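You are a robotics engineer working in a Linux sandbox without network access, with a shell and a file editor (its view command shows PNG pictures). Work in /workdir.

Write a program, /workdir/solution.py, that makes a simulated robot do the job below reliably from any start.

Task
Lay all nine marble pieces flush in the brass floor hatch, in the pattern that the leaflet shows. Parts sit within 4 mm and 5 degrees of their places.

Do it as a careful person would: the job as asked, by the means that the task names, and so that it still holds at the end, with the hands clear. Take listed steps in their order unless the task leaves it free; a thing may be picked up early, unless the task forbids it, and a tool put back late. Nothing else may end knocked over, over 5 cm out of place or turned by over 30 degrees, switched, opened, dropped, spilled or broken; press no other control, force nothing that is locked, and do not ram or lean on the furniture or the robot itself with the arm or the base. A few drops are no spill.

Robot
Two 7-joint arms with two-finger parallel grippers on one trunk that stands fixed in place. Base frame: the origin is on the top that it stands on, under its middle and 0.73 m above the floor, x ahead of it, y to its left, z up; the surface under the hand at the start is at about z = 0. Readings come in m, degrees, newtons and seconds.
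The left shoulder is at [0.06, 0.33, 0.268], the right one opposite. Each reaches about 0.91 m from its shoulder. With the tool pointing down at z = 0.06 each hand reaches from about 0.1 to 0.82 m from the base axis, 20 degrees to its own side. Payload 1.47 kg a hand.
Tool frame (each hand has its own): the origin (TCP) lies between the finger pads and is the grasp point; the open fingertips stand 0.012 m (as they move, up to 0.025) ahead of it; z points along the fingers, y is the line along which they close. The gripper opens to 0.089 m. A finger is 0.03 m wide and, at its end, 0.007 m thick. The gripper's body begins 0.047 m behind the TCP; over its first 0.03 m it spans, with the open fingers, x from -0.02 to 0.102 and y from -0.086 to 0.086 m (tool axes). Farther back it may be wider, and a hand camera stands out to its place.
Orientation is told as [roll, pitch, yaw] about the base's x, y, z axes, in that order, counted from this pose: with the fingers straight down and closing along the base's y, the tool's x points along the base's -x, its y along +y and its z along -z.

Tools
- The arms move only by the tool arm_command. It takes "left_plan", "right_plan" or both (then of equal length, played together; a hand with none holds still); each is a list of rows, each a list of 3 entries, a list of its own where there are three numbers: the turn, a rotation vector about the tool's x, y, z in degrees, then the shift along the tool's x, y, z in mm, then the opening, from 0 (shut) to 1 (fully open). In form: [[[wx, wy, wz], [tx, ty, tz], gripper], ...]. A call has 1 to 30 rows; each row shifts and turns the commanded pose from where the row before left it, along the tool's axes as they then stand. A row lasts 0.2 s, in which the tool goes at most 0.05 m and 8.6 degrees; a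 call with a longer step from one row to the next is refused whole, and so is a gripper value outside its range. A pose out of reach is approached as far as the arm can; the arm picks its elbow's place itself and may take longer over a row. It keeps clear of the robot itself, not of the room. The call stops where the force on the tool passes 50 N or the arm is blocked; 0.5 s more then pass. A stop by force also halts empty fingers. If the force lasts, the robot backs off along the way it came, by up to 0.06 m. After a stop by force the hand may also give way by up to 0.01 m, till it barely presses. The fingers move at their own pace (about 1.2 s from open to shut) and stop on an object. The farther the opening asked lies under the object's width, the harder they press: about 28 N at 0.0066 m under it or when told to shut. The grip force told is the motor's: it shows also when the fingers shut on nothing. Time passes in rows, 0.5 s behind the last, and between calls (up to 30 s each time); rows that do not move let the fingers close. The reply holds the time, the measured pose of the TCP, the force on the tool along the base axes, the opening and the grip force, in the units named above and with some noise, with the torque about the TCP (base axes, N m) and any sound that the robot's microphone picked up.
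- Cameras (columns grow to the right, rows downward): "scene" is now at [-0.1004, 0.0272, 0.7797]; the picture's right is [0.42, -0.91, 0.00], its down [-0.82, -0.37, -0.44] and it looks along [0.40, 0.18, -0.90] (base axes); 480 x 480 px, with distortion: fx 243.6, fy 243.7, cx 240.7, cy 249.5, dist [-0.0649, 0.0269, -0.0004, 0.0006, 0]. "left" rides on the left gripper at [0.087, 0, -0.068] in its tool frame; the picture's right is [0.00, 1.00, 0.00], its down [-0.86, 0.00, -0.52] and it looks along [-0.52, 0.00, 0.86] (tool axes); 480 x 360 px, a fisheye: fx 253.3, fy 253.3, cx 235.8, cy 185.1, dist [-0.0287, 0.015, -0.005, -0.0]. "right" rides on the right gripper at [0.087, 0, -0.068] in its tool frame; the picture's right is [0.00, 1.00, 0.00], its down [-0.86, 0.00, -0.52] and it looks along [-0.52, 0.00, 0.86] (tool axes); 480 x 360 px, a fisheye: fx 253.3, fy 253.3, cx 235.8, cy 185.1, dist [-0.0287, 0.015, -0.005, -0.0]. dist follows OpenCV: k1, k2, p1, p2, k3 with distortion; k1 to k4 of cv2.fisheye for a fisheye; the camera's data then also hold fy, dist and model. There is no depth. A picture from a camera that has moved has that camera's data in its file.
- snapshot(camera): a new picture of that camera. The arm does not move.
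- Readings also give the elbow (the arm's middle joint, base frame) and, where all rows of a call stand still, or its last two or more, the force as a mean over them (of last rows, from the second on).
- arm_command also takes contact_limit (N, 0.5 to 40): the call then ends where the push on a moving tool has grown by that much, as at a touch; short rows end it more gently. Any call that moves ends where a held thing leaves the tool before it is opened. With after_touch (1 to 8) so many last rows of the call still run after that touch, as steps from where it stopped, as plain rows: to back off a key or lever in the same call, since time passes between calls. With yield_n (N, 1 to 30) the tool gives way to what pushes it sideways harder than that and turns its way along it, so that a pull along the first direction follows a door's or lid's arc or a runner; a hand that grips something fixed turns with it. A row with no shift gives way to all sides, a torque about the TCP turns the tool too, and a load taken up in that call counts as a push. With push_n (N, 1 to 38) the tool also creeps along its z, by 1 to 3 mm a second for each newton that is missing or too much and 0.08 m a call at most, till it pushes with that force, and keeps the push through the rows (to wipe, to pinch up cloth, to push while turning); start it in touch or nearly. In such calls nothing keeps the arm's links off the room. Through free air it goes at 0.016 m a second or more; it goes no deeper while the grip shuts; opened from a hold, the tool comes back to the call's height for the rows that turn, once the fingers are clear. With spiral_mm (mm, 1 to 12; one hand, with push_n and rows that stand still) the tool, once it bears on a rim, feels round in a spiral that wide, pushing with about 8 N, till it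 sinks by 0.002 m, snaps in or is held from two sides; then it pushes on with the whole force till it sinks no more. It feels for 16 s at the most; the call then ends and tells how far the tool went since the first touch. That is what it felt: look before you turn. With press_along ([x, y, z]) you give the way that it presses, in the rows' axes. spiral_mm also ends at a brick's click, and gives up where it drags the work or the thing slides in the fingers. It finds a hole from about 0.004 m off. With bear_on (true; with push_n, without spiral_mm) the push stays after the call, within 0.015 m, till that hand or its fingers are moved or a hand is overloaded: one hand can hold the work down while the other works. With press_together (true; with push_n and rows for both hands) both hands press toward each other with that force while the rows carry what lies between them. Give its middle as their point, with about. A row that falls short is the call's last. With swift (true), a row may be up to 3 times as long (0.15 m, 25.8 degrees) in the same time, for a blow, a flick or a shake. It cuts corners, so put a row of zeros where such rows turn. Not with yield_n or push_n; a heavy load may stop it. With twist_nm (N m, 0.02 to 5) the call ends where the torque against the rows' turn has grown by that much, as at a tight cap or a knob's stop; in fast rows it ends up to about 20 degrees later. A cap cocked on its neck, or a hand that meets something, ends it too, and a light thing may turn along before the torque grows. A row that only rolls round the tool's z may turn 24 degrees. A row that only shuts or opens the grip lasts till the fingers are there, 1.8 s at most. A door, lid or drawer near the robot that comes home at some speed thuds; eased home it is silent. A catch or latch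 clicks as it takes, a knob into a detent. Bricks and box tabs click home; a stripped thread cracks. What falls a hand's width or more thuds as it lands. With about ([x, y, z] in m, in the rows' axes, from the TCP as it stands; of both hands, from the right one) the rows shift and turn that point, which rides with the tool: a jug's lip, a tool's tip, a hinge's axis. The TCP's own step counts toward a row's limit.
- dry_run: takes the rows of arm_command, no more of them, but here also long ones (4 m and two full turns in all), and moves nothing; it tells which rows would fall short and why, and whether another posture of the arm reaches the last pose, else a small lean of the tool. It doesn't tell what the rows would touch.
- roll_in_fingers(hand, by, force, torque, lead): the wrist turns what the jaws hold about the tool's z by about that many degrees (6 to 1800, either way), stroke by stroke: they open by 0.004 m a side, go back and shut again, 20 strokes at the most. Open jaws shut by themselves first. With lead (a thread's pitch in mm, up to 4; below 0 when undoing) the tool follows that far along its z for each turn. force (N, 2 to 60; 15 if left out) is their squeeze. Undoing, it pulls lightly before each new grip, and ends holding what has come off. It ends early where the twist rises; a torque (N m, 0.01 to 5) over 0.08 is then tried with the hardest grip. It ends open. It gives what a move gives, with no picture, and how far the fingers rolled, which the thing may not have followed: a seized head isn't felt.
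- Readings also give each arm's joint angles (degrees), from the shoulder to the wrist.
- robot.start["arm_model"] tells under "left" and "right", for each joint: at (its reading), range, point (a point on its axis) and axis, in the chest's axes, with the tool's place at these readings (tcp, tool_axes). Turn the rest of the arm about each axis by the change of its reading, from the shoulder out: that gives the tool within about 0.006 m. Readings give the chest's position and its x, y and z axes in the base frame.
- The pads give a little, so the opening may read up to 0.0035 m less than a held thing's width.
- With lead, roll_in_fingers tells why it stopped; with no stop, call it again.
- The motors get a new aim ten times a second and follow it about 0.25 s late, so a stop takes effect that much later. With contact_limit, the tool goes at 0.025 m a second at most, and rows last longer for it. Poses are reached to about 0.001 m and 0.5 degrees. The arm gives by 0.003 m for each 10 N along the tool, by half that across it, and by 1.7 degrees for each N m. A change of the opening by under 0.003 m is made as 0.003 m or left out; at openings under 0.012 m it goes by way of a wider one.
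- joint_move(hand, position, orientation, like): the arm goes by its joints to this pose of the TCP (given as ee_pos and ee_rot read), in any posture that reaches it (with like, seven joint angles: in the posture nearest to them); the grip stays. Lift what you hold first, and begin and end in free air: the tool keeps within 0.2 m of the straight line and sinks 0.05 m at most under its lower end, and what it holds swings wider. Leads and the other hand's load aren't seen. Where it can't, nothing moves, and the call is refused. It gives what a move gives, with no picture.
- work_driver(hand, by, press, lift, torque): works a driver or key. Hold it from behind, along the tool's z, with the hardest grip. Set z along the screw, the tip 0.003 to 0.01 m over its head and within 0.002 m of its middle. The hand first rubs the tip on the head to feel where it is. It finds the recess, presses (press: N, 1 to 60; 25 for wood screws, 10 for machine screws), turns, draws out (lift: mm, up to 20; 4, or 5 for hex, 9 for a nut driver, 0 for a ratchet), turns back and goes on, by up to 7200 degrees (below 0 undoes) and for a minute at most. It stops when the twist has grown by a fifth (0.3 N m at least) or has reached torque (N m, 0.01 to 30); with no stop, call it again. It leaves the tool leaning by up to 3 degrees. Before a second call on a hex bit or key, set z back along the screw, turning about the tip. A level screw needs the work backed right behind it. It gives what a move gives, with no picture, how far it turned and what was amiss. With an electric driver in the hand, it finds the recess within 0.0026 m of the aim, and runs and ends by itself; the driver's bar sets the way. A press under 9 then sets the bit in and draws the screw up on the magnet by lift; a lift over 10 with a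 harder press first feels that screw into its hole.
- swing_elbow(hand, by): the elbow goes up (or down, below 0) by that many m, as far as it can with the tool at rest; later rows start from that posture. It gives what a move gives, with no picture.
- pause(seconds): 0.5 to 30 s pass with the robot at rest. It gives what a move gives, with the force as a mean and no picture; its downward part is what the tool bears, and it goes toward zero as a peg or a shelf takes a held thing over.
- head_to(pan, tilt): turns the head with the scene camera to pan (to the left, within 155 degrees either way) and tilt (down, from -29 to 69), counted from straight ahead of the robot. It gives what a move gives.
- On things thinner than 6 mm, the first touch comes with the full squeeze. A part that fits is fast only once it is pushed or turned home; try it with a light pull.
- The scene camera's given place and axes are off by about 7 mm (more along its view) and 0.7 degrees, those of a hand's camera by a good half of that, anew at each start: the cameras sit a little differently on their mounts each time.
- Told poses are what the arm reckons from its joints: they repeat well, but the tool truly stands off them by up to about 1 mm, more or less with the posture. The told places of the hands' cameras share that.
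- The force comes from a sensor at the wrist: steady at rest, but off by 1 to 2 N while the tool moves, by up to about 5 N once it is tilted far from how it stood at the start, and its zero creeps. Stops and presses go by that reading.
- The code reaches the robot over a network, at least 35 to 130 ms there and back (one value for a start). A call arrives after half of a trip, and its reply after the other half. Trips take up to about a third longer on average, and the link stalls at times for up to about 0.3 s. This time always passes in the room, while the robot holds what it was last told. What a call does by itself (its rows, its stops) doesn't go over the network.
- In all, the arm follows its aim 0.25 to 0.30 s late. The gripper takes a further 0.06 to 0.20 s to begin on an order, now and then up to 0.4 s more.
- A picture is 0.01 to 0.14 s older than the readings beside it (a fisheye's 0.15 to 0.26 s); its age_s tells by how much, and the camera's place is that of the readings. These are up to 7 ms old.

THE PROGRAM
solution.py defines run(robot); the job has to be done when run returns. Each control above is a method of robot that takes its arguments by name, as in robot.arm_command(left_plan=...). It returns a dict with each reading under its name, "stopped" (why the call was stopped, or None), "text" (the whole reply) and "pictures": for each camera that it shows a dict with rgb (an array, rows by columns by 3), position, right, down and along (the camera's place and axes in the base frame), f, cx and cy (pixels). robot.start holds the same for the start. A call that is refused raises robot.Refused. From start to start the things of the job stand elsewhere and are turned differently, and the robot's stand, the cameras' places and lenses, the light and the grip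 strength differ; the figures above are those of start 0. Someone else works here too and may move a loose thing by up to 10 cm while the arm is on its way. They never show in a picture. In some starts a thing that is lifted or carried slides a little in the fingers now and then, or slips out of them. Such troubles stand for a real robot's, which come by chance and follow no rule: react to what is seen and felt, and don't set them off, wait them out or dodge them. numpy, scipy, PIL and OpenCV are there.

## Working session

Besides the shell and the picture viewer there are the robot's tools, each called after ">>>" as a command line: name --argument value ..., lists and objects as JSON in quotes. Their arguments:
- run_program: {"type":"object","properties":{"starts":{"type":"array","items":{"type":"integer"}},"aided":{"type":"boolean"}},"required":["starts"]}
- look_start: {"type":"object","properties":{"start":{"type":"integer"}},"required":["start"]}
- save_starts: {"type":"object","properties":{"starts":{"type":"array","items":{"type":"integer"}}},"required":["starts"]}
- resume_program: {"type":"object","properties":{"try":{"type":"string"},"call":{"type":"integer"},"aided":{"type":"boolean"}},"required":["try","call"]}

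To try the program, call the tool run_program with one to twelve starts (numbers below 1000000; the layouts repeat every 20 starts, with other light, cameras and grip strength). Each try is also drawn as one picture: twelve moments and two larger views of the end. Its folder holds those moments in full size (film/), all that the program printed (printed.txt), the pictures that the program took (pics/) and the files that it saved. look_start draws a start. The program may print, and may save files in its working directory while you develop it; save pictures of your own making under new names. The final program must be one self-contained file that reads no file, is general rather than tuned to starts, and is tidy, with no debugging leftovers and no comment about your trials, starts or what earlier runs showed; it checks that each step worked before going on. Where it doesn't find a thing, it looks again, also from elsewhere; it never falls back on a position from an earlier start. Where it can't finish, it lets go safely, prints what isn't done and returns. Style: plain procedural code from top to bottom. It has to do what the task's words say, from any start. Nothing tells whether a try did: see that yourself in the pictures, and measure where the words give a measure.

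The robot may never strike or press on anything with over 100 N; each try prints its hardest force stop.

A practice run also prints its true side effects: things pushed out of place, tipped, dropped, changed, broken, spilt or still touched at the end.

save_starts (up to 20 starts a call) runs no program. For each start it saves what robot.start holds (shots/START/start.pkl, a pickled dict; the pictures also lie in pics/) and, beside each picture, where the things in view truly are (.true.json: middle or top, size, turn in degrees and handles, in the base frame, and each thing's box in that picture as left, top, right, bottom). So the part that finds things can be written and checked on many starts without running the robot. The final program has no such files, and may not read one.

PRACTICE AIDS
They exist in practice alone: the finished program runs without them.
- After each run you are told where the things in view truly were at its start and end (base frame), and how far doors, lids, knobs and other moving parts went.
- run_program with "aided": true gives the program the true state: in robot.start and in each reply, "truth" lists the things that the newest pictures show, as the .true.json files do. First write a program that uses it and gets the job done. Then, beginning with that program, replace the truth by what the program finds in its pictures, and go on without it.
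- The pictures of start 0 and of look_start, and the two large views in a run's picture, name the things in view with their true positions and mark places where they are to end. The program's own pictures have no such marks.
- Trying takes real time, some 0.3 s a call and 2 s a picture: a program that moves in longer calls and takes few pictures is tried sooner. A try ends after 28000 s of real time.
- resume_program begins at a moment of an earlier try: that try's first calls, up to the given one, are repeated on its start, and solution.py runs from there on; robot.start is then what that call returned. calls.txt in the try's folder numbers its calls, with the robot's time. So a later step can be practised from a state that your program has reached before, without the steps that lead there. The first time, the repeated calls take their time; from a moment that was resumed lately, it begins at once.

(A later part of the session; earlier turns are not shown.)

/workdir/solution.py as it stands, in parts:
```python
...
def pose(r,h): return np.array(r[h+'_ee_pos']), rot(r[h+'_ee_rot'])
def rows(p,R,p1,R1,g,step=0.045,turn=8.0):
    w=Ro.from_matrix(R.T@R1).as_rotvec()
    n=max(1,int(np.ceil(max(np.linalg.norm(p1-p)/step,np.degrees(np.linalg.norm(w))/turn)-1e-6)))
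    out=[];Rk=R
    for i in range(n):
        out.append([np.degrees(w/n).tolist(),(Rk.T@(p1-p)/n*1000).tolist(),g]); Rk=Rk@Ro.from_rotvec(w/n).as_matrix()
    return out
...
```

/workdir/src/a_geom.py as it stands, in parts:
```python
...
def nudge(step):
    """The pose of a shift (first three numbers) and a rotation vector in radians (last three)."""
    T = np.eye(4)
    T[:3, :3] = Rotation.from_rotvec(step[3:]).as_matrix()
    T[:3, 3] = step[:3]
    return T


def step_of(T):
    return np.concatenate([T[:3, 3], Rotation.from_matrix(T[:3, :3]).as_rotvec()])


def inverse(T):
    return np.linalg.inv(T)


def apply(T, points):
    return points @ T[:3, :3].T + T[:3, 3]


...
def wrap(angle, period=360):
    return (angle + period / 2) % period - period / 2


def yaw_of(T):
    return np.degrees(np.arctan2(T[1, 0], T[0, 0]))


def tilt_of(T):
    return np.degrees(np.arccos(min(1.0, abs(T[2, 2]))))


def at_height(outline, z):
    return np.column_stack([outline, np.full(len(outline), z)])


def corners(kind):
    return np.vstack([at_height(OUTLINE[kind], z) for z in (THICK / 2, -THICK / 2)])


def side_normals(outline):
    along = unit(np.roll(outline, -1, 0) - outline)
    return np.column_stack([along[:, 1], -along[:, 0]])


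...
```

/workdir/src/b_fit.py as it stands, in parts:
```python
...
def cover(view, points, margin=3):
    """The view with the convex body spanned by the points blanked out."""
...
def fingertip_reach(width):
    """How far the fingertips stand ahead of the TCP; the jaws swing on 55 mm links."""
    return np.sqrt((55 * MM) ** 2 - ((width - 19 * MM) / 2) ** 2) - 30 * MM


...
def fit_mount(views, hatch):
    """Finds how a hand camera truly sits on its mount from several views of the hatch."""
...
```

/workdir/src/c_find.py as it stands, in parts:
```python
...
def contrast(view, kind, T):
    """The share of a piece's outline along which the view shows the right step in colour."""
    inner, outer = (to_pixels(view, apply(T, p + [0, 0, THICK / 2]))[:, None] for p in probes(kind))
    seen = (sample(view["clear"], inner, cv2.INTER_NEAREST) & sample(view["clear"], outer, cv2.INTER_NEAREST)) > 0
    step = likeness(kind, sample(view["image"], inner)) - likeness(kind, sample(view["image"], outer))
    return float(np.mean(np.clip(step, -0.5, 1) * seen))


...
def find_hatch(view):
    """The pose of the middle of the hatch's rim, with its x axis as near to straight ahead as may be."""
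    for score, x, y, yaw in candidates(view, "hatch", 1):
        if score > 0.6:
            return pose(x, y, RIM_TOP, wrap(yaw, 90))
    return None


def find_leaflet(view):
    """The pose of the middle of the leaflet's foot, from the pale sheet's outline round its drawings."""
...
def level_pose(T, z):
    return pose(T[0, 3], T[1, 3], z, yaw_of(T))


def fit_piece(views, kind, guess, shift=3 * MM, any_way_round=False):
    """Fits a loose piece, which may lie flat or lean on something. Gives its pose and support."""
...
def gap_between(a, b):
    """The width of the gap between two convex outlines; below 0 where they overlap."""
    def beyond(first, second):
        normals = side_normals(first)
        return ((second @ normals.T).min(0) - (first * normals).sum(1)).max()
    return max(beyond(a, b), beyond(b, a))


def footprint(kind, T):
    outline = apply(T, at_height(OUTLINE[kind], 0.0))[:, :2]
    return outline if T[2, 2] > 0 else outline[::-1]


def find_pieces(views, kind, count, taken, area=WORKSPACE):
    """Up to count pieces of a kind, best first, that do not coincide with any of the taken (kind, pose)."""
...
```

```bash
cd /workdir; cat > src/d_move.py <<'E'


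# ---------------------------------------------------------------- moving the hands

SIDE = {"left": 1, "right": -1}
SHOULDER = {hand: np.array([0.06, 0.33 * side, 0.268]) for hand, side in SIDE.items()}
DOWN = np.diag([-1.0, 1.0, -1.0, 1.0])
FULL_OPENING = 89 * MM

# What the program knows: the last reading, each hand's commanded pose, opening and camera mount,
# the poses of the hatch and the leaflet, the loose pieces and the laid ones.
known = {}


def reading(hand, name):
    return known["reading"][hand + "_" + name]


def tool_pose(hand):
    roll, pitch, yaw = reading(hand, "ee_rot")
    return pose(*reading(hand, "ee_pos"), yaw, pitch, roll) @ DOWN


def upright(x, y, z, heading, lean=0.0):
    """A tool pose pointing down; with lean the camera's side rises."""
    return pose(x, y, z, heading, lean) @ DOWN


def heading_of(tool):
    return yaw_of(tool @ DOWN)


def raised(T, by):
    return pose(z=by) @ T


def backed_off(tool, by):
    return tool @ pose(z=-by)


def bearing(hand, tool):
    x, y = tool[:2, 3] - SHOULDER[hand][:2]
    return np.degrees(np.arctan2(y, x))


def wrist_angle(hand, tool):
    """Where the wrist stands in its one turn of travel, from 0 to 360."""
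    return (heading_of(tool) - bearing(hand, tool)) % 360


def interpolate(hand, waypoints, step=40 * MM, turn_step=8.0):
    """Poses from the commanded pose through the waypoints, turning the way round that the wrist allows."""
    path = [known["aim"][hand]]
    wrist = 180 + SIDE[hand] * reading(hand, "joint angles")[6]
    wrist += wrap(wrist_angle(hand, path[0]) - wrist)
    for goal in waypoints:
        start = path[-1]
        turn = wrap(heading_of(goal) - heading_of(start))
        wrist += turn - wrap(bearing(hand, goal) - bearing(hand, start))
        detour = 360 * (int(wrist < -12) - int(wrist > 372))
        turn, wrist = turn + detour, wrist + detour
        lean = step_of(inverse(pose(yaw=turn) @ start) @ goal) * [0, 0, 0, 1, 1, 1]
        distance = np.linalg.norm(goal[:3, 3] - start[:3, 3])
        count = int(np.ceil(max(distance / step, (abs(turn) + np.degrees(np.linalg.norm(lean))) / turn_step) - 1e-6))
        for share in np.arange(1, count + 1) / max(count, 1):
            T = pose(yaw=turn * share) @ start @ nudge(lean * share)
            T[:3, 3] = start[:3, 3] + share * (goal[:3, 3] - start[:3, 3])
            path.append(T)
    return path


def rows_of(path, opening):
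    steps = [step_of(inverse(a) @ b) for a, b in zip(path, path[1:])]
    grip = float(np.clip(opening / FULL_OPENING, 0, 1))
    return [[np.degrees(s[3:]).tolist(), (s[:3] / MM).tolist(), grip] for s in steps]


def move(robot, hand, waypoints, opening=None, step=40 * MM, settle=0, **limits):
    """Moves through the waypoints and rests for settle rows. Tells whether the hand got there unhindered."""
    if opening is not None:
        known["opening"][hand] = opening
    path = interpolate(hand, waypoints, step)
    path += [path[-1]] * settle
    for first in range(0, len(path) - 1, 30):
        part = path[first:first + 31]
        known["reading"] = robot.arm_command(**{hand + "_plan": rows_of(part, known["opening"][hand])}, **limits)
        known["aim"][hand], now = part[-1], tool_pose(hand)
        if known["reading"]["stopped"]:
            passed = [a @ nudge(step_of(inverse(a) @ b) * share)
                      for a, b in zip(part, part[1:]) for share in np.linspace(0, 1, 21)]
            known["aim"][hand] = min(passed, key=lambda T: mismatch(T, now))
        if mismatch(known["aim"][hand], now) > 5 * MM:
            known["aim"][hand] = now
            return False
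        if known["reading"]["stopped"]:
            return False
    return True


def mismatch(a, b):
    """How far two poses are apart, with a turn counted at an arm of 0.1 m."""
    step = step_of(inverse(a) @ b)
    return np.linalg.norm(step[:3]) + 0.1 * np.linalg.norm(step[3:])


def creep(robot, hand, waypoints, force=2.5):
    """Moves slowly and stops at a light touch. Tells whether nothing was touched."""
    return move(robot, hand, waypoints, step=1.5 * MM, contact_limit=force)


def set_opening(robot, hand, opening):
    move(robot, hand, [], opening, settle=1)
    return reading(hand, "gripper_width")


def in_reach(robot, hand, waypoints):
    path = interpolate(hand, waypoints, 80 * MM, 30.0)
    if len(path) > 31:
        path = interpolate(hand, waypoints, 300 * MM, 90.0)
    if len(path) < 2:
        return True
    try:
        return "fall short" not in robot.dry_run(**{hand + "_plan": rows_of(path, known["opening"][hand])})["text"]
    except robot.Refused:
        return False


def look(robot, hand):
    picture = robot.snapshot(camera=hand)["pictures"][hand]
    return make_view(picture, known["mount"][hand], tool_pose(hand), reading(hand, "gripper_width"))


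def look_from_head(robot):
    return make_view(robot.snapshot(camera="scene")["pictures"]["scene"])


def park(robot, hand):
    """Takes the hand up and out to its own side, with the elbow upright."""
    rest = upright(0.22, 0.58 * SIDE[hand], 0.34, 180 + 30 * SIDE[hand])
    if mismatch(tool_pose(hand), rest) < 10 * MM:
        return
    move(robot, hand, [raised(known["aim"][hand], max(0.0, 0.33 - known["aim"][hand][2, 3]))])
    side = SIDE[hand]
    like = [-side * bearing(hand, rest), -35, 0, 135, 0, 80, side * (wrist_angle(hand, rest) - 180)]
    try:
        known["reading"] = robot.joint_move(hand=hand, position=rest[:3, 3].tolist(),
                                            orientation=[0, 0, float(heading_of(rest))], like=[float(a) for a in like])
        known["aim"][hand] = rest if mismatch(tool_pose(hand), rest) < 5 * MM else tool_pose(hand)
    except robot.Refused:
        move(robot, hand, [upright(0.33, 0.33 * side, 0.34, 90 * side), rest])


def take_turn(robot, hand):
    """Makes room for this hand, and brings it forward if it is parked."""
    park(robot, "left" if hand == "right" else "right")
    if SIDE[hand] * known["aim"][hand][1, 3] > 0.55 and known["aim"][hand][2, 3] > 0.3:
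        move(robot, hand, [upright(0.32, 0.3 * SIDE[hand], 0.3, 90 * SIDE[hand])])


# ---------------------------------------------------------------- keeping clear

def lattice(xs, ys, zs, spacing):
    return box(*(np.linspace(a, b, 2 + int(abs(b - a) / spacing)) for a, b in (xs, ys, zs)))


# The gripper's knuckles, its camera and the wrist, as points in the tool frame.
HAND_BODY = np.vstack([lattice((-0.02, 0.02), (-0.086, 0.086), (-0.047, -0.11), 0.03),
                       lattice((0.02, 0.105), (-0.04, 0.04), (-0.047, -0.12), 0.03),
                       lattice((-0.045, 0.045), (-0.05, 0.05), (-0.11, -0.3), 0.05)])
# The arms' feet and the head's post, as (x, y, radius).
COLUMNS = np.array([[0.06, 0.33, 0.066], [0.06, -0.33, 0.066], [0.0, 0.0, 0.05]])


def distance_to(points, outline, T, bottom, top):
    """How far the points keep from a prism on the outline; below 0 where one is inside."""
    local = apply(inverse(T), points)
    normals = side_normals(outline)
    beside = (local[:, :2] @ normals.T - (outline * normals).sum(1)).max(1)
    return np.maximum(beside, np.maximum(bottom - local[:, 2], local[:, 2] - top)).min()


def room_by_leaflet(points):
    if known["leaflet"] is None:
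        return 0.47 - points[:, 0].max()
    section = np.array([[0.0, 0.0], [0.193, 0.0], LEAFLET[2, ::2]])
    return distance_to(points, section, known["leaflet"] @ pose(roll=90), -0.21, 0.21)


def room_by_robot(points):
    return (np.linalg.norm(points[:, None, :2] - COLUMNS[:, :2], axis=2) - COLUMNS[:, 2]).min()


def room_by_pieces(points, pieces):
    """How far the points keep from the pieces (kind, pose) and from the hatch's walls."""
    wall = np.array([[RIM_OUTER, RIM_OUTER], [RIM_INNER, RIM_OUTER], [RIM_INNER, -RIM_OUTER], [RIM_OUTER, -RIM_OUTER]])
    room = [distance_to(points, wall, known["hatch"] @ pose(yaw=yaw), -RIM_TOP, 0.0) for yaw in (0, 90, 180, 270)]
    return min(room + [distance_to(points, OUTLINE[kind], T, -THICK / 2, THICK / 2) for kind, T in pieces])


def room_in_reach(hand, tool):
    """How far the wrist keeps from the arm's folded and stretched limits."""
    wrist = tool[:3, 3] - 0.247 * tool[:3, 2] - SHOULDER[hand]
    span = np.hypot(np.hypot(*wrist[:2]) - 0.076, wrist[2])
    return min(span - 0.095, 0.645 - span)


def travel(robot, hand, goal, height, load=np.zeros((0, 3)), onward=()):
    """Goes to the goal by the first route, at that height or more, that is clear and in reach.

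    The load is what the hand holds, as points in the tool frame; the onward poses have to be in reach too.
    """
    start, body = known["aim"][hand], np.vstack([HAND_BODY, load])
    ends = min(room_by_leaflet(apply(T, body)) for T in (start, goal))
    middle = (start[:3, 3] + goal[:3, 3]) / 2
    spots = [None, (0.3, start[1, 3]), (0.3, middle[1]), (0.26, middle[1]), (0.27, 0.05)]
    for level in (height, max(height, 0.15), 0.3):
        up, over = (raised(T, max(0.0, level - T[2, 3])) for T in (start, goal))
        for spot in spots:
            via = [] if spot is None else [upright(*spot, up[2, 3], heading_of(T)) for T in (start, goal)]
            route = [up] + via + [over, goal]
            room = min(room_by_leaflet(apply(T, body)) for T in interpolate(hand, route))
            if room > min(25 * MM, ends - 2 * MM) and in_reach(robot, hand, route + list(onward)):
                return move(robot, hand, route, settle=1)
    return False
E
cat > src/e_survey.py <<'E'


# ---------------------------------------------------------------- getting to know the table

STEPS = [("strip", [pose(62.5 * MM, 0, -THICK / 2, 90), pose(-62.5 * MM, 0, -THICK / 2, -90)]),
         ("strip", [pose(0, 62.5 * MM, -THICK / 2, 180), pose(0, -62.5 * MM, -THICK / 2, 0)]),
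         ("white", [pose(25 * MM, -25 * MM, -THICK / 2, -90), pose(-25 * MM, 25 * MM, -THICK / 2, 90)]),
         ("black", [pose(25 * MM, 25 * MM, -THICK / 2, 0), pose(-25 * MM, -25 * MM, -THICK / 2, 180)]),
         ("diamond", [pose(0, 0, -THICK / 2, 45)])]
# The nine places in the hatch's frame, as (step of the leaflet, kind, pose).
PLACES = [(number, kind, T) for number, (kind, poses) in enumerate(STEPS) for T in poses]
HATCH_DOUBT = [1.5 * MM, 1.5 * MM, 0.7 * MM, 0.1, 0.1, 0.5]


def laid_pieces():
    return [(PLACES[place][1], known["hatch"] @ T) for place, T in known["laid"].items()]


def missing(kind):
    """How many pieces of the kind are neither laid nor known to lie somewhere."""
    return sum(k == kind for _, k, _ in PLACES) - sum(k == kind for k, _ in laid_pieces() + known["loose"])


def spot_hatch(robot):
    """Finds the hatch and the leaflet with the head camera, turning the head if need be."""
    for direction in (None, (15, 62), (40, 55), (-20, 55), (10, 40)):
        if direction:
            known["reading"] = robot.head_to(pan=direction[0], tilt=direction[1])
        view = look_from_head(robot)
        known["hatch"], known["leaflet"] = find_hatch(view), find_leaflet(view)
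        if known["hatch"] is not None:
            return True
    return False


def follow_hatch(view):
    """Measures the hatch anew, searching the whole view if it has been moved. Tells whether it was seen."""
    T, support = fit([view], EDGES["hatch"], known["hatch"], HATCH_DOUBT)
    if support < 0.6:
        guess = find_hatch(view)
        if guess is None:
            return False
        guess = guess @ pose(yaw=90 * round(wrap(yaw_of(known["hatch"]) - yaw_of(guess)) / 90))
        T, support = fit([view], EDGES["hatch"], guess, [4 * MM, 4 * MM, 3 * MM, 0.1, 0.1, 2])
    if support > 0.5:
        known["hatch"] = level_pose(T, T[2, 3])
    return support > 0.5


def calibrate(robot, hand):
    """Measures the hand camera's mount on the hatch. Tells whether the views then agree."""
    take_turn(robot, hand)
    known["mount"][hand], views = np.eye(4), []
    for heading, height in ((45, 0.2), (0, 0.1), (90, 0.09), (135, 0.15)):
        x, y, _ = known["hatch"][:3, 3]
        if travel(robot, hand, upright(x, y, height, SIDE[hand] * heading), height):
            views.append(look(robot, hand))
            if len(views) == 1 and not follow_hatch(views[0]):
                return False
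    result = fit_mount(views, level_pose(known["hatch"], RIM_TOP))
    if result is None:
        return False
    mount, hatch = result
    fits = [fit([dict(view, pose=view["pose"] @ mount)], EDGES["hatch"], hatch, HATCH_DOUBT)[0] for view in views]
    known["mount"][hand], known["hatch"] = mount, level_pose(hatch, RIM_TOP)
    return max(np.hypot(*(T - hatch)[:2, 3]) for T in fits) < 1.5 * MM


def note_pieces(views, area=WORKSPACE):
    """Adds the missing pieces that the views show to the loose ones."""
    for kind in OUTLINE:
        if missing(kind) > 0:
            found = find_pieces(views, kind, missing(kind), laid_pieces() + known["loose"], area)
            known["loose"] += [(kind, T) for T in found]


def survey(robot, hand, shift=0.0):
    """Looks over the hand's side of the table from three places."""
    take_turn(robot, hand)
    views, side = [], SIDE[hand]
    for x, out in ((0.33, 0.17), (0.27, 0.3), (0.33, 0.43)):
        station = upright(x + shift, known["hatch"][1, 3] + side * (out - 2 * shift), 0.26, side * 90, 20)
        if travel(robot, hand, station, 0.2):
            views.append(look(robot, hand))
    note_pieces(views)
E
cat > src/f_handle.py <<'E'


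# ---------------------------------------------------------------- choosing a piece and a grasp

WIDTH = {kind: np.ptp(outline[:, 1]) for kind, outline in OUTLINE.items()}
JAW_PLAY = 10 * MM
CARRY_HEIGHT = 0.078
LOOK_HEIGHTS = (0.12, 0.045)


def grasp_pose(kind, turn, offset=0.0, lean=0.0):
    """The tool's pose in a piece's frame. The fingertips take only the top of the piece, so that
    its lower half can enter the hatch; a leaning tool takes it deeper."""
    depth = 7 * MM if lean == 0 else 12 * MM
    tip = THICK / 2 - depth + 15 * MM * abs(np.sin(np.radians(lean)))
    return pose(yaw=turn) @ pose(offset, 0, tip, 0, lean) @ pose(z=fingertip_reach(WIDTH[kind])) @ DOWN


def finger_points(kind):
    """The room that the fingers need beside a piece, as points in the tool frame."""
    half, tip = WIDTH[kind] / 2, fingertip_reach(WIDTH[kind])
    pad = lattice((-15 * MM, 15 * MM), (half + MM, half + JAW_PLAY / 2 + 8 * MM), (tip, tip - 24 * MM), 6 * MM)
    return np.vstack([pad, pad * [1, -1, 1]])


def awkwardness(hand, tool):
    """0 for a tool pose with room to spare, more as it gets tight, infinite where it can't be."""
    body = apply(tool, HAND_BODY)
    leaflet, reach, columns = room_by_leaflet(body), room_in_reach(hand, tool), room_by_robot(body)
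    floor = body[:, 2].min() - 33 * MM
    if leaflet < 12 * MM or reach < 0 or columns < 0 or floor < 0:
        return np.inf
    wrist = abs(wrist_angle(hand, tool) - 180)
    shortfalls = [1 - leaflet / 0.06, 1 - reach / 0.04, 1 - columns / 0.04, 1 - floor / 0.025, (wrist - 155) / 40]
    return sum(max(0.0, s) for s in shortfalls) + np.hypot(*(tool[:3, 3] - SHOULDER[hand])[:2])


def grasps_of(index, leaning):
    """The grasps on a loose piece that have room for the fingers, as (cost, grasp)."""
    kind, T = known["loose"][index]
    others = laid_pieces() + known["loose"][:index] + known["loose"][index + 1:]
    turns = (0, 180) if kind == "strip" else (0, 90, 180, 270)
    offsets = ((0, 0.015, -0.015, 0.03, -0.03) if leaning else (0, 0.015, -0.015)) if kind == "strip" else (0,)
    grasps = []
    for turn in turns:
        for offset in offsets:
            for lean in (15, -15, 30, 45) if leaning else (0,):
                grasp = grasp_pose(kind, turn, offset, lean)
                room = room_by_pieces(apply(T @ grasp, finger_points(kind)), others)
                if room > 0:
                    cost = 2 * max(0.0, 1 - room / (5 * MM)) + 60 * abs(offset) + abs(lean) / 30 + tilt_of(T) / 100
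                    grasps.append((cost, grasp))
    return grasps


def plans_for(places):
    """Ways to get on with the given places, best first, as (piece, hand, grasp, place).

    A piece that can't be taken upright is first fetched to a better spot; its place is then None.
    """
    plans = []
    for index, (kind, T) in enumerate(known["loose"]):
        if kind != PLACES[places[0]][1]:
            continue
        for leaning in (False, True):
            for cost, grasp in grasps_of(index, leaning):
                for hand in SIDE:
                    pick = cost + awkwardness(hand, T @ grasp) + 0.3 * (hand != known["busy"])
                    plans.append((pick + 10, index, hand, grasp, None))
                    for place in () if leaning or pick == np.inf else places:
                        for turn in (0, 90, 180, 270) if kind == "diamond" else (0,):
                            put = awkwardness(hand, known["hatch"] @ PLACES[place][2] @ pose(yaw=turn) @ grasp)
                            plans.append((pick + put, index, hand, grasp, place))
    return [plan[1:] for plan in sorted(plans, key=lambda plan: plan[0]) if plan[0] < np.inf]


# ---------------------------------------------------------------- picking

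def sight_piece(views, index):
    """Measures a loose piece anew. Tells whether it still lies where it was thought to."""
    kind, before = known["loose"][index]
    T, support = fit_piece(views, kind, before, any_way_round=kind != "diamond" and len(views) == 1)
    if support < 0.6 or max(contrast(view, kind, T) for view in views) < 0.4:
        del known["loose"][index]
        note_pieces(views[-1:], before[:2, 3] + np.array([[-0.16], [0.16]]))
        return False
    known["loose"][index] = (kind, T)
    return mismatch(before, T) < 20 * MM


def holding(hand, kind):
    return abs(reading(hand, "gripper_width") - WIDTH[kind] + MM) < 4 * MM


def pick(robot, hand, index, grasp):
    """Takes a piece that the hand hovers over. Gives its pose in the tool frame, or None."""
    kind = known["loose"][index][0]
    views = [look(robot, hand)]
    if not sight_piece(views, index):
        return None
    move(robot, hand, [backed_off(known["loose"][index][1] @ grasp, LOOK_HEIGHTS[1])], WIDTH[kind] + JAW_PLAY, settle=3)
    views.append(look(robot, hand))
    if not sight_piece(views[1:], index) or not sight_piece(views, index):
        return None
    T = known["loose"][index][1]
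    tool = T @ grasp
    move(robot, hand, [backed_off(tool, 14 * MM)], step=15 * MM, contact_limit=4)
    creep(robot, hand, [tool])
    if mismatch(tool_pose(hand), tool) < 4 * MM:
        set_opening(robot, hand, WIDTH[kind] - 12 * MM)
        if holding(hand, kind):
            slide = step_of(inverse(tool) @ tool_pose(hand)) * [1, 0, 1, 0, 1, 0]
            del known["loose"][index]
            move(robot, hand, [backed_off(known["aim"][hand], 12 * MM)], step=6 * MM)
            return inverse(grasp @ nudge(slide))
    set_opening(robot, hand, WIDTH[kind] + JAW_PLAY)
    move(robot, hand, [backed_off(known["aim"][hand], LOOK_HEIGHTS[1])])
    return None


def sight_held(view, kind, held):
    """Measures how the piece sits in the fingers, which let it slide and pivot only along their pads."""
    tool, axes = view["tool"], np.abs(held[:3, :3].T)
    best = (None, 0.45)
    for slide, pivot, bonus in ((0.5 * MM, 0.5, 0.0), (4 * MM, 6, -0.05)):
        doubt = np.concatenate([axes @ [slide, 0.7 * MM, slide], axes @ [0.4, pivot, 0.5]])
        T, support = fit([view], EDGES[kind], tool @ held, doubt)
        if support + bonus > best[1]:
            best = (inverse(tool) @ T, support + bonus)
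    return best[0]


def let_go(robot, hand, kind):
    set_opening(robot, hand, WIDTH[kind] + 8 * MM)
    move(robot, hand, [backed_off(known["aim"][hand], 30 * MM)], step=15 * MM)


def set_aside(robot, hand, kind, held):
    """Puts the held piece down on the nearest free spot where it is easy to take upright."""
    now = known["aim"][hand] @ held
    things = [footprint(k, T) for k, T in known["loose"]] + [apply(known["hatch"], at_height(RIM_OUTER * SQUARE, 0))[:, :2]]
    spots = []
    for x in np.arange(0.18, 0.45, 0.015):
        for y in known["hatch"][1, 3] + np.arange(-0.36, 0.36, 0.015):
            for yaw in (yaw_of(now), yaw_of(now) + wrap(90 - yaw_of(now), 180)):
                T = pose(x, y, THICK, yaw)
                room = min(gap_between(footprint(kind, T), other) for other in things)
                if room > 22 * MM:
                    ease = min(awkwardness(h, T @ grasp_pose(kind, turn)) for h in SIDE for turn in (0, 180))
                    spots.append((ease + awkwardness(hand, T @ inverse(held)) + 3 * mismatch(now, T) - 10 * min(room, 0.04), T))
    for _, T in sorted(spots, key=lambda spot: spot[0])[:40:4]:
        tool = T @ inverse(held)
        if travel(robot, hand, raised(tool, 30 * MM), tool[2, 3] + 40 * MM, apply(held, corners(kind)), [tool]):
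            break
        if not holding(hand, kind):
            return
    move(robot, hand, [raised(known["aim"][hand], THICK / 2 - 2 * MM - (known["aim"][hand] @ held)[2, 3])],
         step=2 * MM, contact_limit=2.5)
    if holding(hand, kind):
        known["loose"].append((kind, tool_pose(hand) @ held))
    let_go(robot, hand, kind)


# ---------------------------------------------------------------- laying

def resting_pose(place):
    """A piece's place, shifted a little toward the rim to leave room for the pieces after it."""
    _, kind, T = PLACES[place]
    outward = np.sign(np.round(T[:2, 3], 4)) * (0.9 * MM if kind == "strip" else 1.1 * MM)
    return pose(*outward) @ T


def room_in_hatch(kind, T):
    """The smallest gap from a piece posed in the hatch's frame to the rim and to the laid pieces."""
    outline = footprint(kind, T)
    gaps = [gap_between(outline, footprint(PLACES[place][1], other)) for place, other in known["laid"].items()]
    return min(gaps + [RIM_INNER - np.abs(outline).max()])


def entry_pose(place):
    """The pose near a place that leaves the widest gap all round, and that gap."""
    _, kind, T = PLACES[place]
    shifts = np.arange(-12, 13) * 0.25 * MM
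    options = [(room_in_hatch(kind, pose(x, y) @ T), x, y) for x in shifts for y in shifts]
    room, x, y = max(options, key=lambda o: min(o[0], 2 * MM) - 0.05 * np.hypot(o[1], o[2]))
    return pose(x, y) @ T, room


def sight_laid(views, place):
    """Measures a piece that lies in the hatch. Gives its pose in the hatch's frame and its support."""
    kind = PLACES[place][1]
    top = EDGES[kind][EDGES[kind][:, 2, 2] > 0]
    T, support = fit(views, top, known["hatch"] @ known["laid"][place], [0.8 * MM, 0.8 * MM, 0, 0, 0, 1])
    return inverse(known["hatch"]) @ T, support


def lay(robot, hand, kind, held, place):
    """Brings the held piece into its place. Tells whether it was let go inside the hatch."""
    entry, _ = entry_pose(place)
    turns = (0, 90, 180, 270) if kind == "diamond" else (0,)
    spin = min((pose(yaw=turn) for turn in turns),
               key=lambda S: awkwardness(hand, known["hatch"] @ entry @ S @ inverse(held)))
    height, hover = 38 * MM + THICK - 16 * MM, []
    for attempt in range(10):
        tool = known["hatch"] @ entry @ spin @ inverse(held)
        if attempt == 0 or mismatch(raised(tool, height), known["aim"][hand]) > 35 * MM:
            height = 38 * MM
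            arrived = travel(robot, hand, raised(tool, height), CARRY_HEIGHT, apply(held, corners(kind)), [raised(tool, 8 * MM)])
        else:
            height = THICK + 4 * MM
            arrived = move(robot, hand, [raised(tool, height + 3 * MM), raised(tool, height)], step=10 * MM, settle=1)
        if not holding(hand, kind):
            return False
        if not arrived:
            break
        view = look(robot, hand)
        seen = sight_held(view, kind, held)
        if seen is None:
            break
        held = seen
        if not follow_hatch(cover(view, apply(view["tool"] @ held, corners(kind)))):
            break
        tool = known["hatch"] @ entry @ spin @ inverse(held)
        tips = box([-15 * MM, 15 * MM], [0.0], [fingertip_reach(WIDTH[kind])])
        drop = THICK / 2 - apply(inverse(held), tips)[:, 2].min() + 0.7 * MM
        if tilt_of(tool) > 6 or drop > THICK - 4 * MM:
            break
        if mismatch(raised(tool, THICK + 4 * MM), known["aim"][hand]) > 2.5 * MM:
            continue
        rest = known["hatch"] @ resting_pose(place) @ spin @ inverse(held)
        creep(robot, hand, [raised(tool, THICK + 2 * MM), raised(tool, drop + 3 * MM), raised(rest, drop)])
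        if not holding(hand, kind):
            return False
        inside = inverse(known["hatch"]) @ tool_pose(hand) @ held @ inverse(spin)
        if inside[2, 3] < THICK / 2 - 3 * MM:
            let_go(robot, hand, kind)
            known["laid"][place] = level_pose(inside, -THICK / 2)
            return True
        move(robot, hand, [raised(known["aim"][hand], 6 * MM)])
    move(robot, hand, [raised(known["aim"][hand], max(0.0, CARRY_HEIGHT - known["aim"][hand][2, 3]))])
    set_aside(robot, hand, kind, held)
    return False


def inspect(robot, hand):
    """Looks at the hatch and measures the laid pieces."""
    heading = heading_of(known["aim"][hand])
    above = upright(*known["hatch"][:2, 3], 0.105, heading) @ pose(x=-0.02)
    travel(robot, hand, above, CARRY_HEIGHT)
    view = look(robot, hand)
    follow_hatch(view)
    for place in known["laid"]:
        known["laid"][place], support = sight_laid([view], place)


# ---------------------------------------------------------------- the job

def work_on(robot, places):
    """One try at getting a piece into one of the places."""
    kind = PLACES[places[0]][1]
    for index, hand, grasp, place in plans_for(places)[:30]:
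        take_turn(robot, hand)
        known["busy"] = hand
        tool = known["loose"][index][1] @ grasp
        known["opening"][hand] = WIDTH[kind] + JAW_PLAY
        if travel(robot, hand, backed_off(tool, LOOK_HEIGHTS[0]), 0.11, onward=[tool]):
            break
    else:
        return
    held = pick(robot, hand, index, grasp)
    if held is None:
        return
    if place is None:
        set_aside(robot, hand, kind, held)
    elif lay(robot, hand, kind, held, place):
        inspect(robot, hand)


def run(robot):
    known.update(reading=robot.start, leaflet=None, loose=[], laid={}, busy="left",
                 opening={hand: FULL_OPENING for hand in SIDE}, mount={hand: np.eye(4) for hand in SIDE})
    known["aim"] = {hand: tool_pose(hand) for hand in SIDE}
    for hand in SIDE:
        park(robot, hand)
    spot_hatch(robot)
    for hand in ("right", "left"):
        calibrate(robot, hand)
        survey(robot, hand)
    for _ in range(20):
        todo = [place for place in range(len(PLACES)) if place not in known["laid"]]
        if not todo:
            break
        work_on(robot, [place for place in todo if PLACES[place][0] == PLACES[todo[0]][0]])
    for hand in SIDE:
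        park(robot, hand)
E
cat > hooks.py <<'E'


# ---- development recorder
import pickle as _pk, time as _tm, traceback as _tb, sys as _sys
_LOG=[]; _N=[0]; _TRUTH=[None]
_KIND={'amber border strip':'strip','white marble tile':'white','black marble tile':'black','amber diamond':'diamond','floor hatch':'hatch','leaflet':'leaflet'}
def _d(T):
    if isinstance(T,np.ndarray) and T.shape==(4,4):
        if T[2,2]<0: T=T@DOWN
        e=Rotation.from_matrix(T[:3,:3]).as_euler('xyz',degrees=True)
        return '[%.1f %.1f %.1f|y%.1f r%.1f p%.1f]'%(*(T[:3,3]*1000),e[2],e[0],e[1])
    if isinstance(T,dict): return 'view%s'%T.get('n','') if 'image' in T else '{'+', '.join('%s:%s'%(k,_d(v)) for k,v in T.items())+'}'
    if isinstance(T,(list,tuple)): return '('+', '.join(_d(x) for x in T)+')'
    if isinstance(T,(float,np.floating)): return '%.4g'%T
    if isinstance(T,np.ndarray): return 'arr'
    if hasattr(T,'Refused'): return ''
    return str(T)
class _Rob:
    def __init__(s,r): s.r=r; s.start=r.start; s.Refused=r.Refused
    def __getattr__(s,name):
        def f(**kw):
            out=getattr(s.r,name)(**kw); _N[0]+=1
            if name=='snapshot':
                h=kw['camera']
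                _LOG.append(dict(n=_N[0],hand=h,tag=_sys._getframe(2).f_code.co_name,pic=out['pictures'][h],truth=out.get('truth'),r={k:v for k,v in known['reading'].items() if k not in('pictures','text','truth')},
                    known=_pk.loads(_pk.dumps({k:v for k,v in known.items() if k!='reading'}))))
                if out.get('truth'):
                    now={}
                    for t in out['truth']:
                        if t['name'] in _KIND: now[(_KIND[t['name']],tuple(t['centre']),t['yaw'],t['tilt'])]=1
                    if _TRUTH[0] is None: _TRUTH[0]={}
                    new=[k for k in now if k not in _TRUTH[0]]; _TRUTH[0].update(now)
                    if new: print('   #%d TRUTH'%_N[0],new)
            elif name=='dry_run':
                if 'fall short' in out['text']: print('   #%d dry'%_N[0],out['text'][:200])
            elif name in('arm_command','joint_move'):
                h=kw.get('hand') or ('left' if 'left_plan' in kw else 'right')
                if out['stopped'] or 'sound' in out['text'] or 'heard' in out['text'] or 'fall short' in out['text'] or 'fell short' in out['text']:
                    print('   #%d'%_N[0],name,h,out[h+'_ee_pos'],'w',out[h+'_gripper_width'],'F',out[h+'_wrist_force'],(out['stopped'] or '')[:110],[l for l in out['text'].split('\n') if 'sound' in l or 'heard' in l or 'short' in l])
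            return out
        return f
def _watch(name,after=None):
    g=globals()[name]
    def f(*a,**k):
        r=g(*a,**k)
        print('#%d'%_N[0],name,_d([x for x in a if not isinstance(x,_Rob)]),'->',_d(r),after() if after else '')
        return r
    globals()[name]=f
_make=make_view
def make_view(*a,**k):
    return dict(_make(*a,**k),n=_N[0])
for _n,_a in _WATCH: 
    if _n in globals(): _watch(_n,_a)
_run=run
def run(robot):
    t=_tm.time()
    try: _run(_Rob(robot))
    except Exception: print(_tb.format_exc())
    print('END calls',_N[0],'real',round(_tm.time()-t),'laid',_d({p:inverse(PLACES[p][2])@T for p,T in known['laid'].items()}))
    for l in _LOG: l['pic']=dict(l['pic'],rgb=cv2.imencode('.png',l['pic']['rgb'])[1])
    _pk.dump(_LOG,open('log.pkl','wb'))
    print(' '*3000)
E
cat > watch.py <<'E'

_WATCH=[('spot_hatch',lambda:_d([known['hatch'],known['leaflet']])),('calibrate',lambda:_d([known['mount'],known['hatch']])),('note_pieces',lambda:_d(known['loose'])),
 ('sight_piece',None),('fit_piece_',None),('pick',None),('sight_held',None),('follow_hatch',lambda:_d(known['hatch'])),('entry_pose',None),('sight_laid',None),('lay',lambda:_d(list(known['laid'].values())[-1:])),('set_aside',lambda:_d(known['loose'][-1:])),
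 ('creep',lambda:_d(tool_pose(known['busy']))+' w%.4f'%reading(known['busy'],'gripper_width')),('work_on',lambda:'='*20)]
E
cat > build.sh <<'E'
#!/bin/bash
cd /workdir; cat src/[a-z]_*.py > solution.py
if [ "$1" = dev ]; then cat watch.py hooks.py >> solution.py; fi
python3 -m py_compile solution.py && wc -l solution.py
E
chmod +x build.sh; ./build.sh dev
```

```text
1125 solution.py
```

>>> run_program --starts '[16]' --aided true

```text
start 16: the program ran to its end; ended at 1178 s after 1026 calls; force stops 0; side effects: none; picture: runs/006_start16/film.png
truly, at the start (base frame, m): floor hatch middle [0.347, 0.068, 0.011], turned 173.0 degrees; amber border strip middle [0.231, 0.28, 0.016], turned -90.0 degrees; white marble tile middle [0.247, -0.106, 0.016], turned 6.0 degrees; amber border strip middle [0.287, 0.28, 0.016], turned 90.0 degrees; black marble tile middle [0.324, -0.224, 0.016], turned 48.0 degrees; amber border strip middle [0.343, 0.28, 0.016], turned -90.0 degrees; white marble tile middle [0.373, -0.118, 0.016], turned 56.0 degrees; amber border strip middle [0.399, 0.28, 0.016], turned -90.0 degrees; black marble tile middle [0.232, -0.254, 0.016], turned -8.0 degrees; amber diamond middle [0.313, -0.159, 0.016], turned -84.0 degrees; leaflet middle [0.585, 0.011, 0.133], turned -90.0 degrees; blue parts board middle [0.313, -0.159, 0.004], turned -84.0 degrees; blue parts board middle [0.315, 0.28, 0.004], turned -90.0 degrees
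truly, at the end (base frame, m): floor hatch middle [0.347, 0.067, 0.011], turned 173.0 degrees; amber border strip middle [0.243, 0.217, 0.016], turned -7.0 degrees; white marble tile middle [0.247, -0.106, 0.016], turned 6.0 degrees; amber border strip middle [0.286, 0.075, 0.014], turned -97.0 degrees; black marble tile middle [0.324, -0.224, 0.016], turned 48.0 degrees; amber border strip middle [0.41, 0.059, 0.014], turned 83.0 degrees; white marble tile middle [0.373, -0.118, 0.016], turned 56.0 degrees; amber border strip middle [0.356, 0.129, 0.014], turned 173.0 degrees; black marble tile middle [0.232, -0.254, 0.016], turned -8.0 degrees; amber diamond middle [0.313, -0.159, 0.016], turned -84.0 degrees; yellow napkin middle [0.287, 0.692, 0.023], its own corners [[0.274, 0.702, 0.007], [0.323, 0.627, 0.005], [0.292, 0.656, 0.046], [0.3, 0.744, 0.005]], 15% lying open; white linen tub middle [0.3, 0.695, 0.015], turned -90.0 degrees
```

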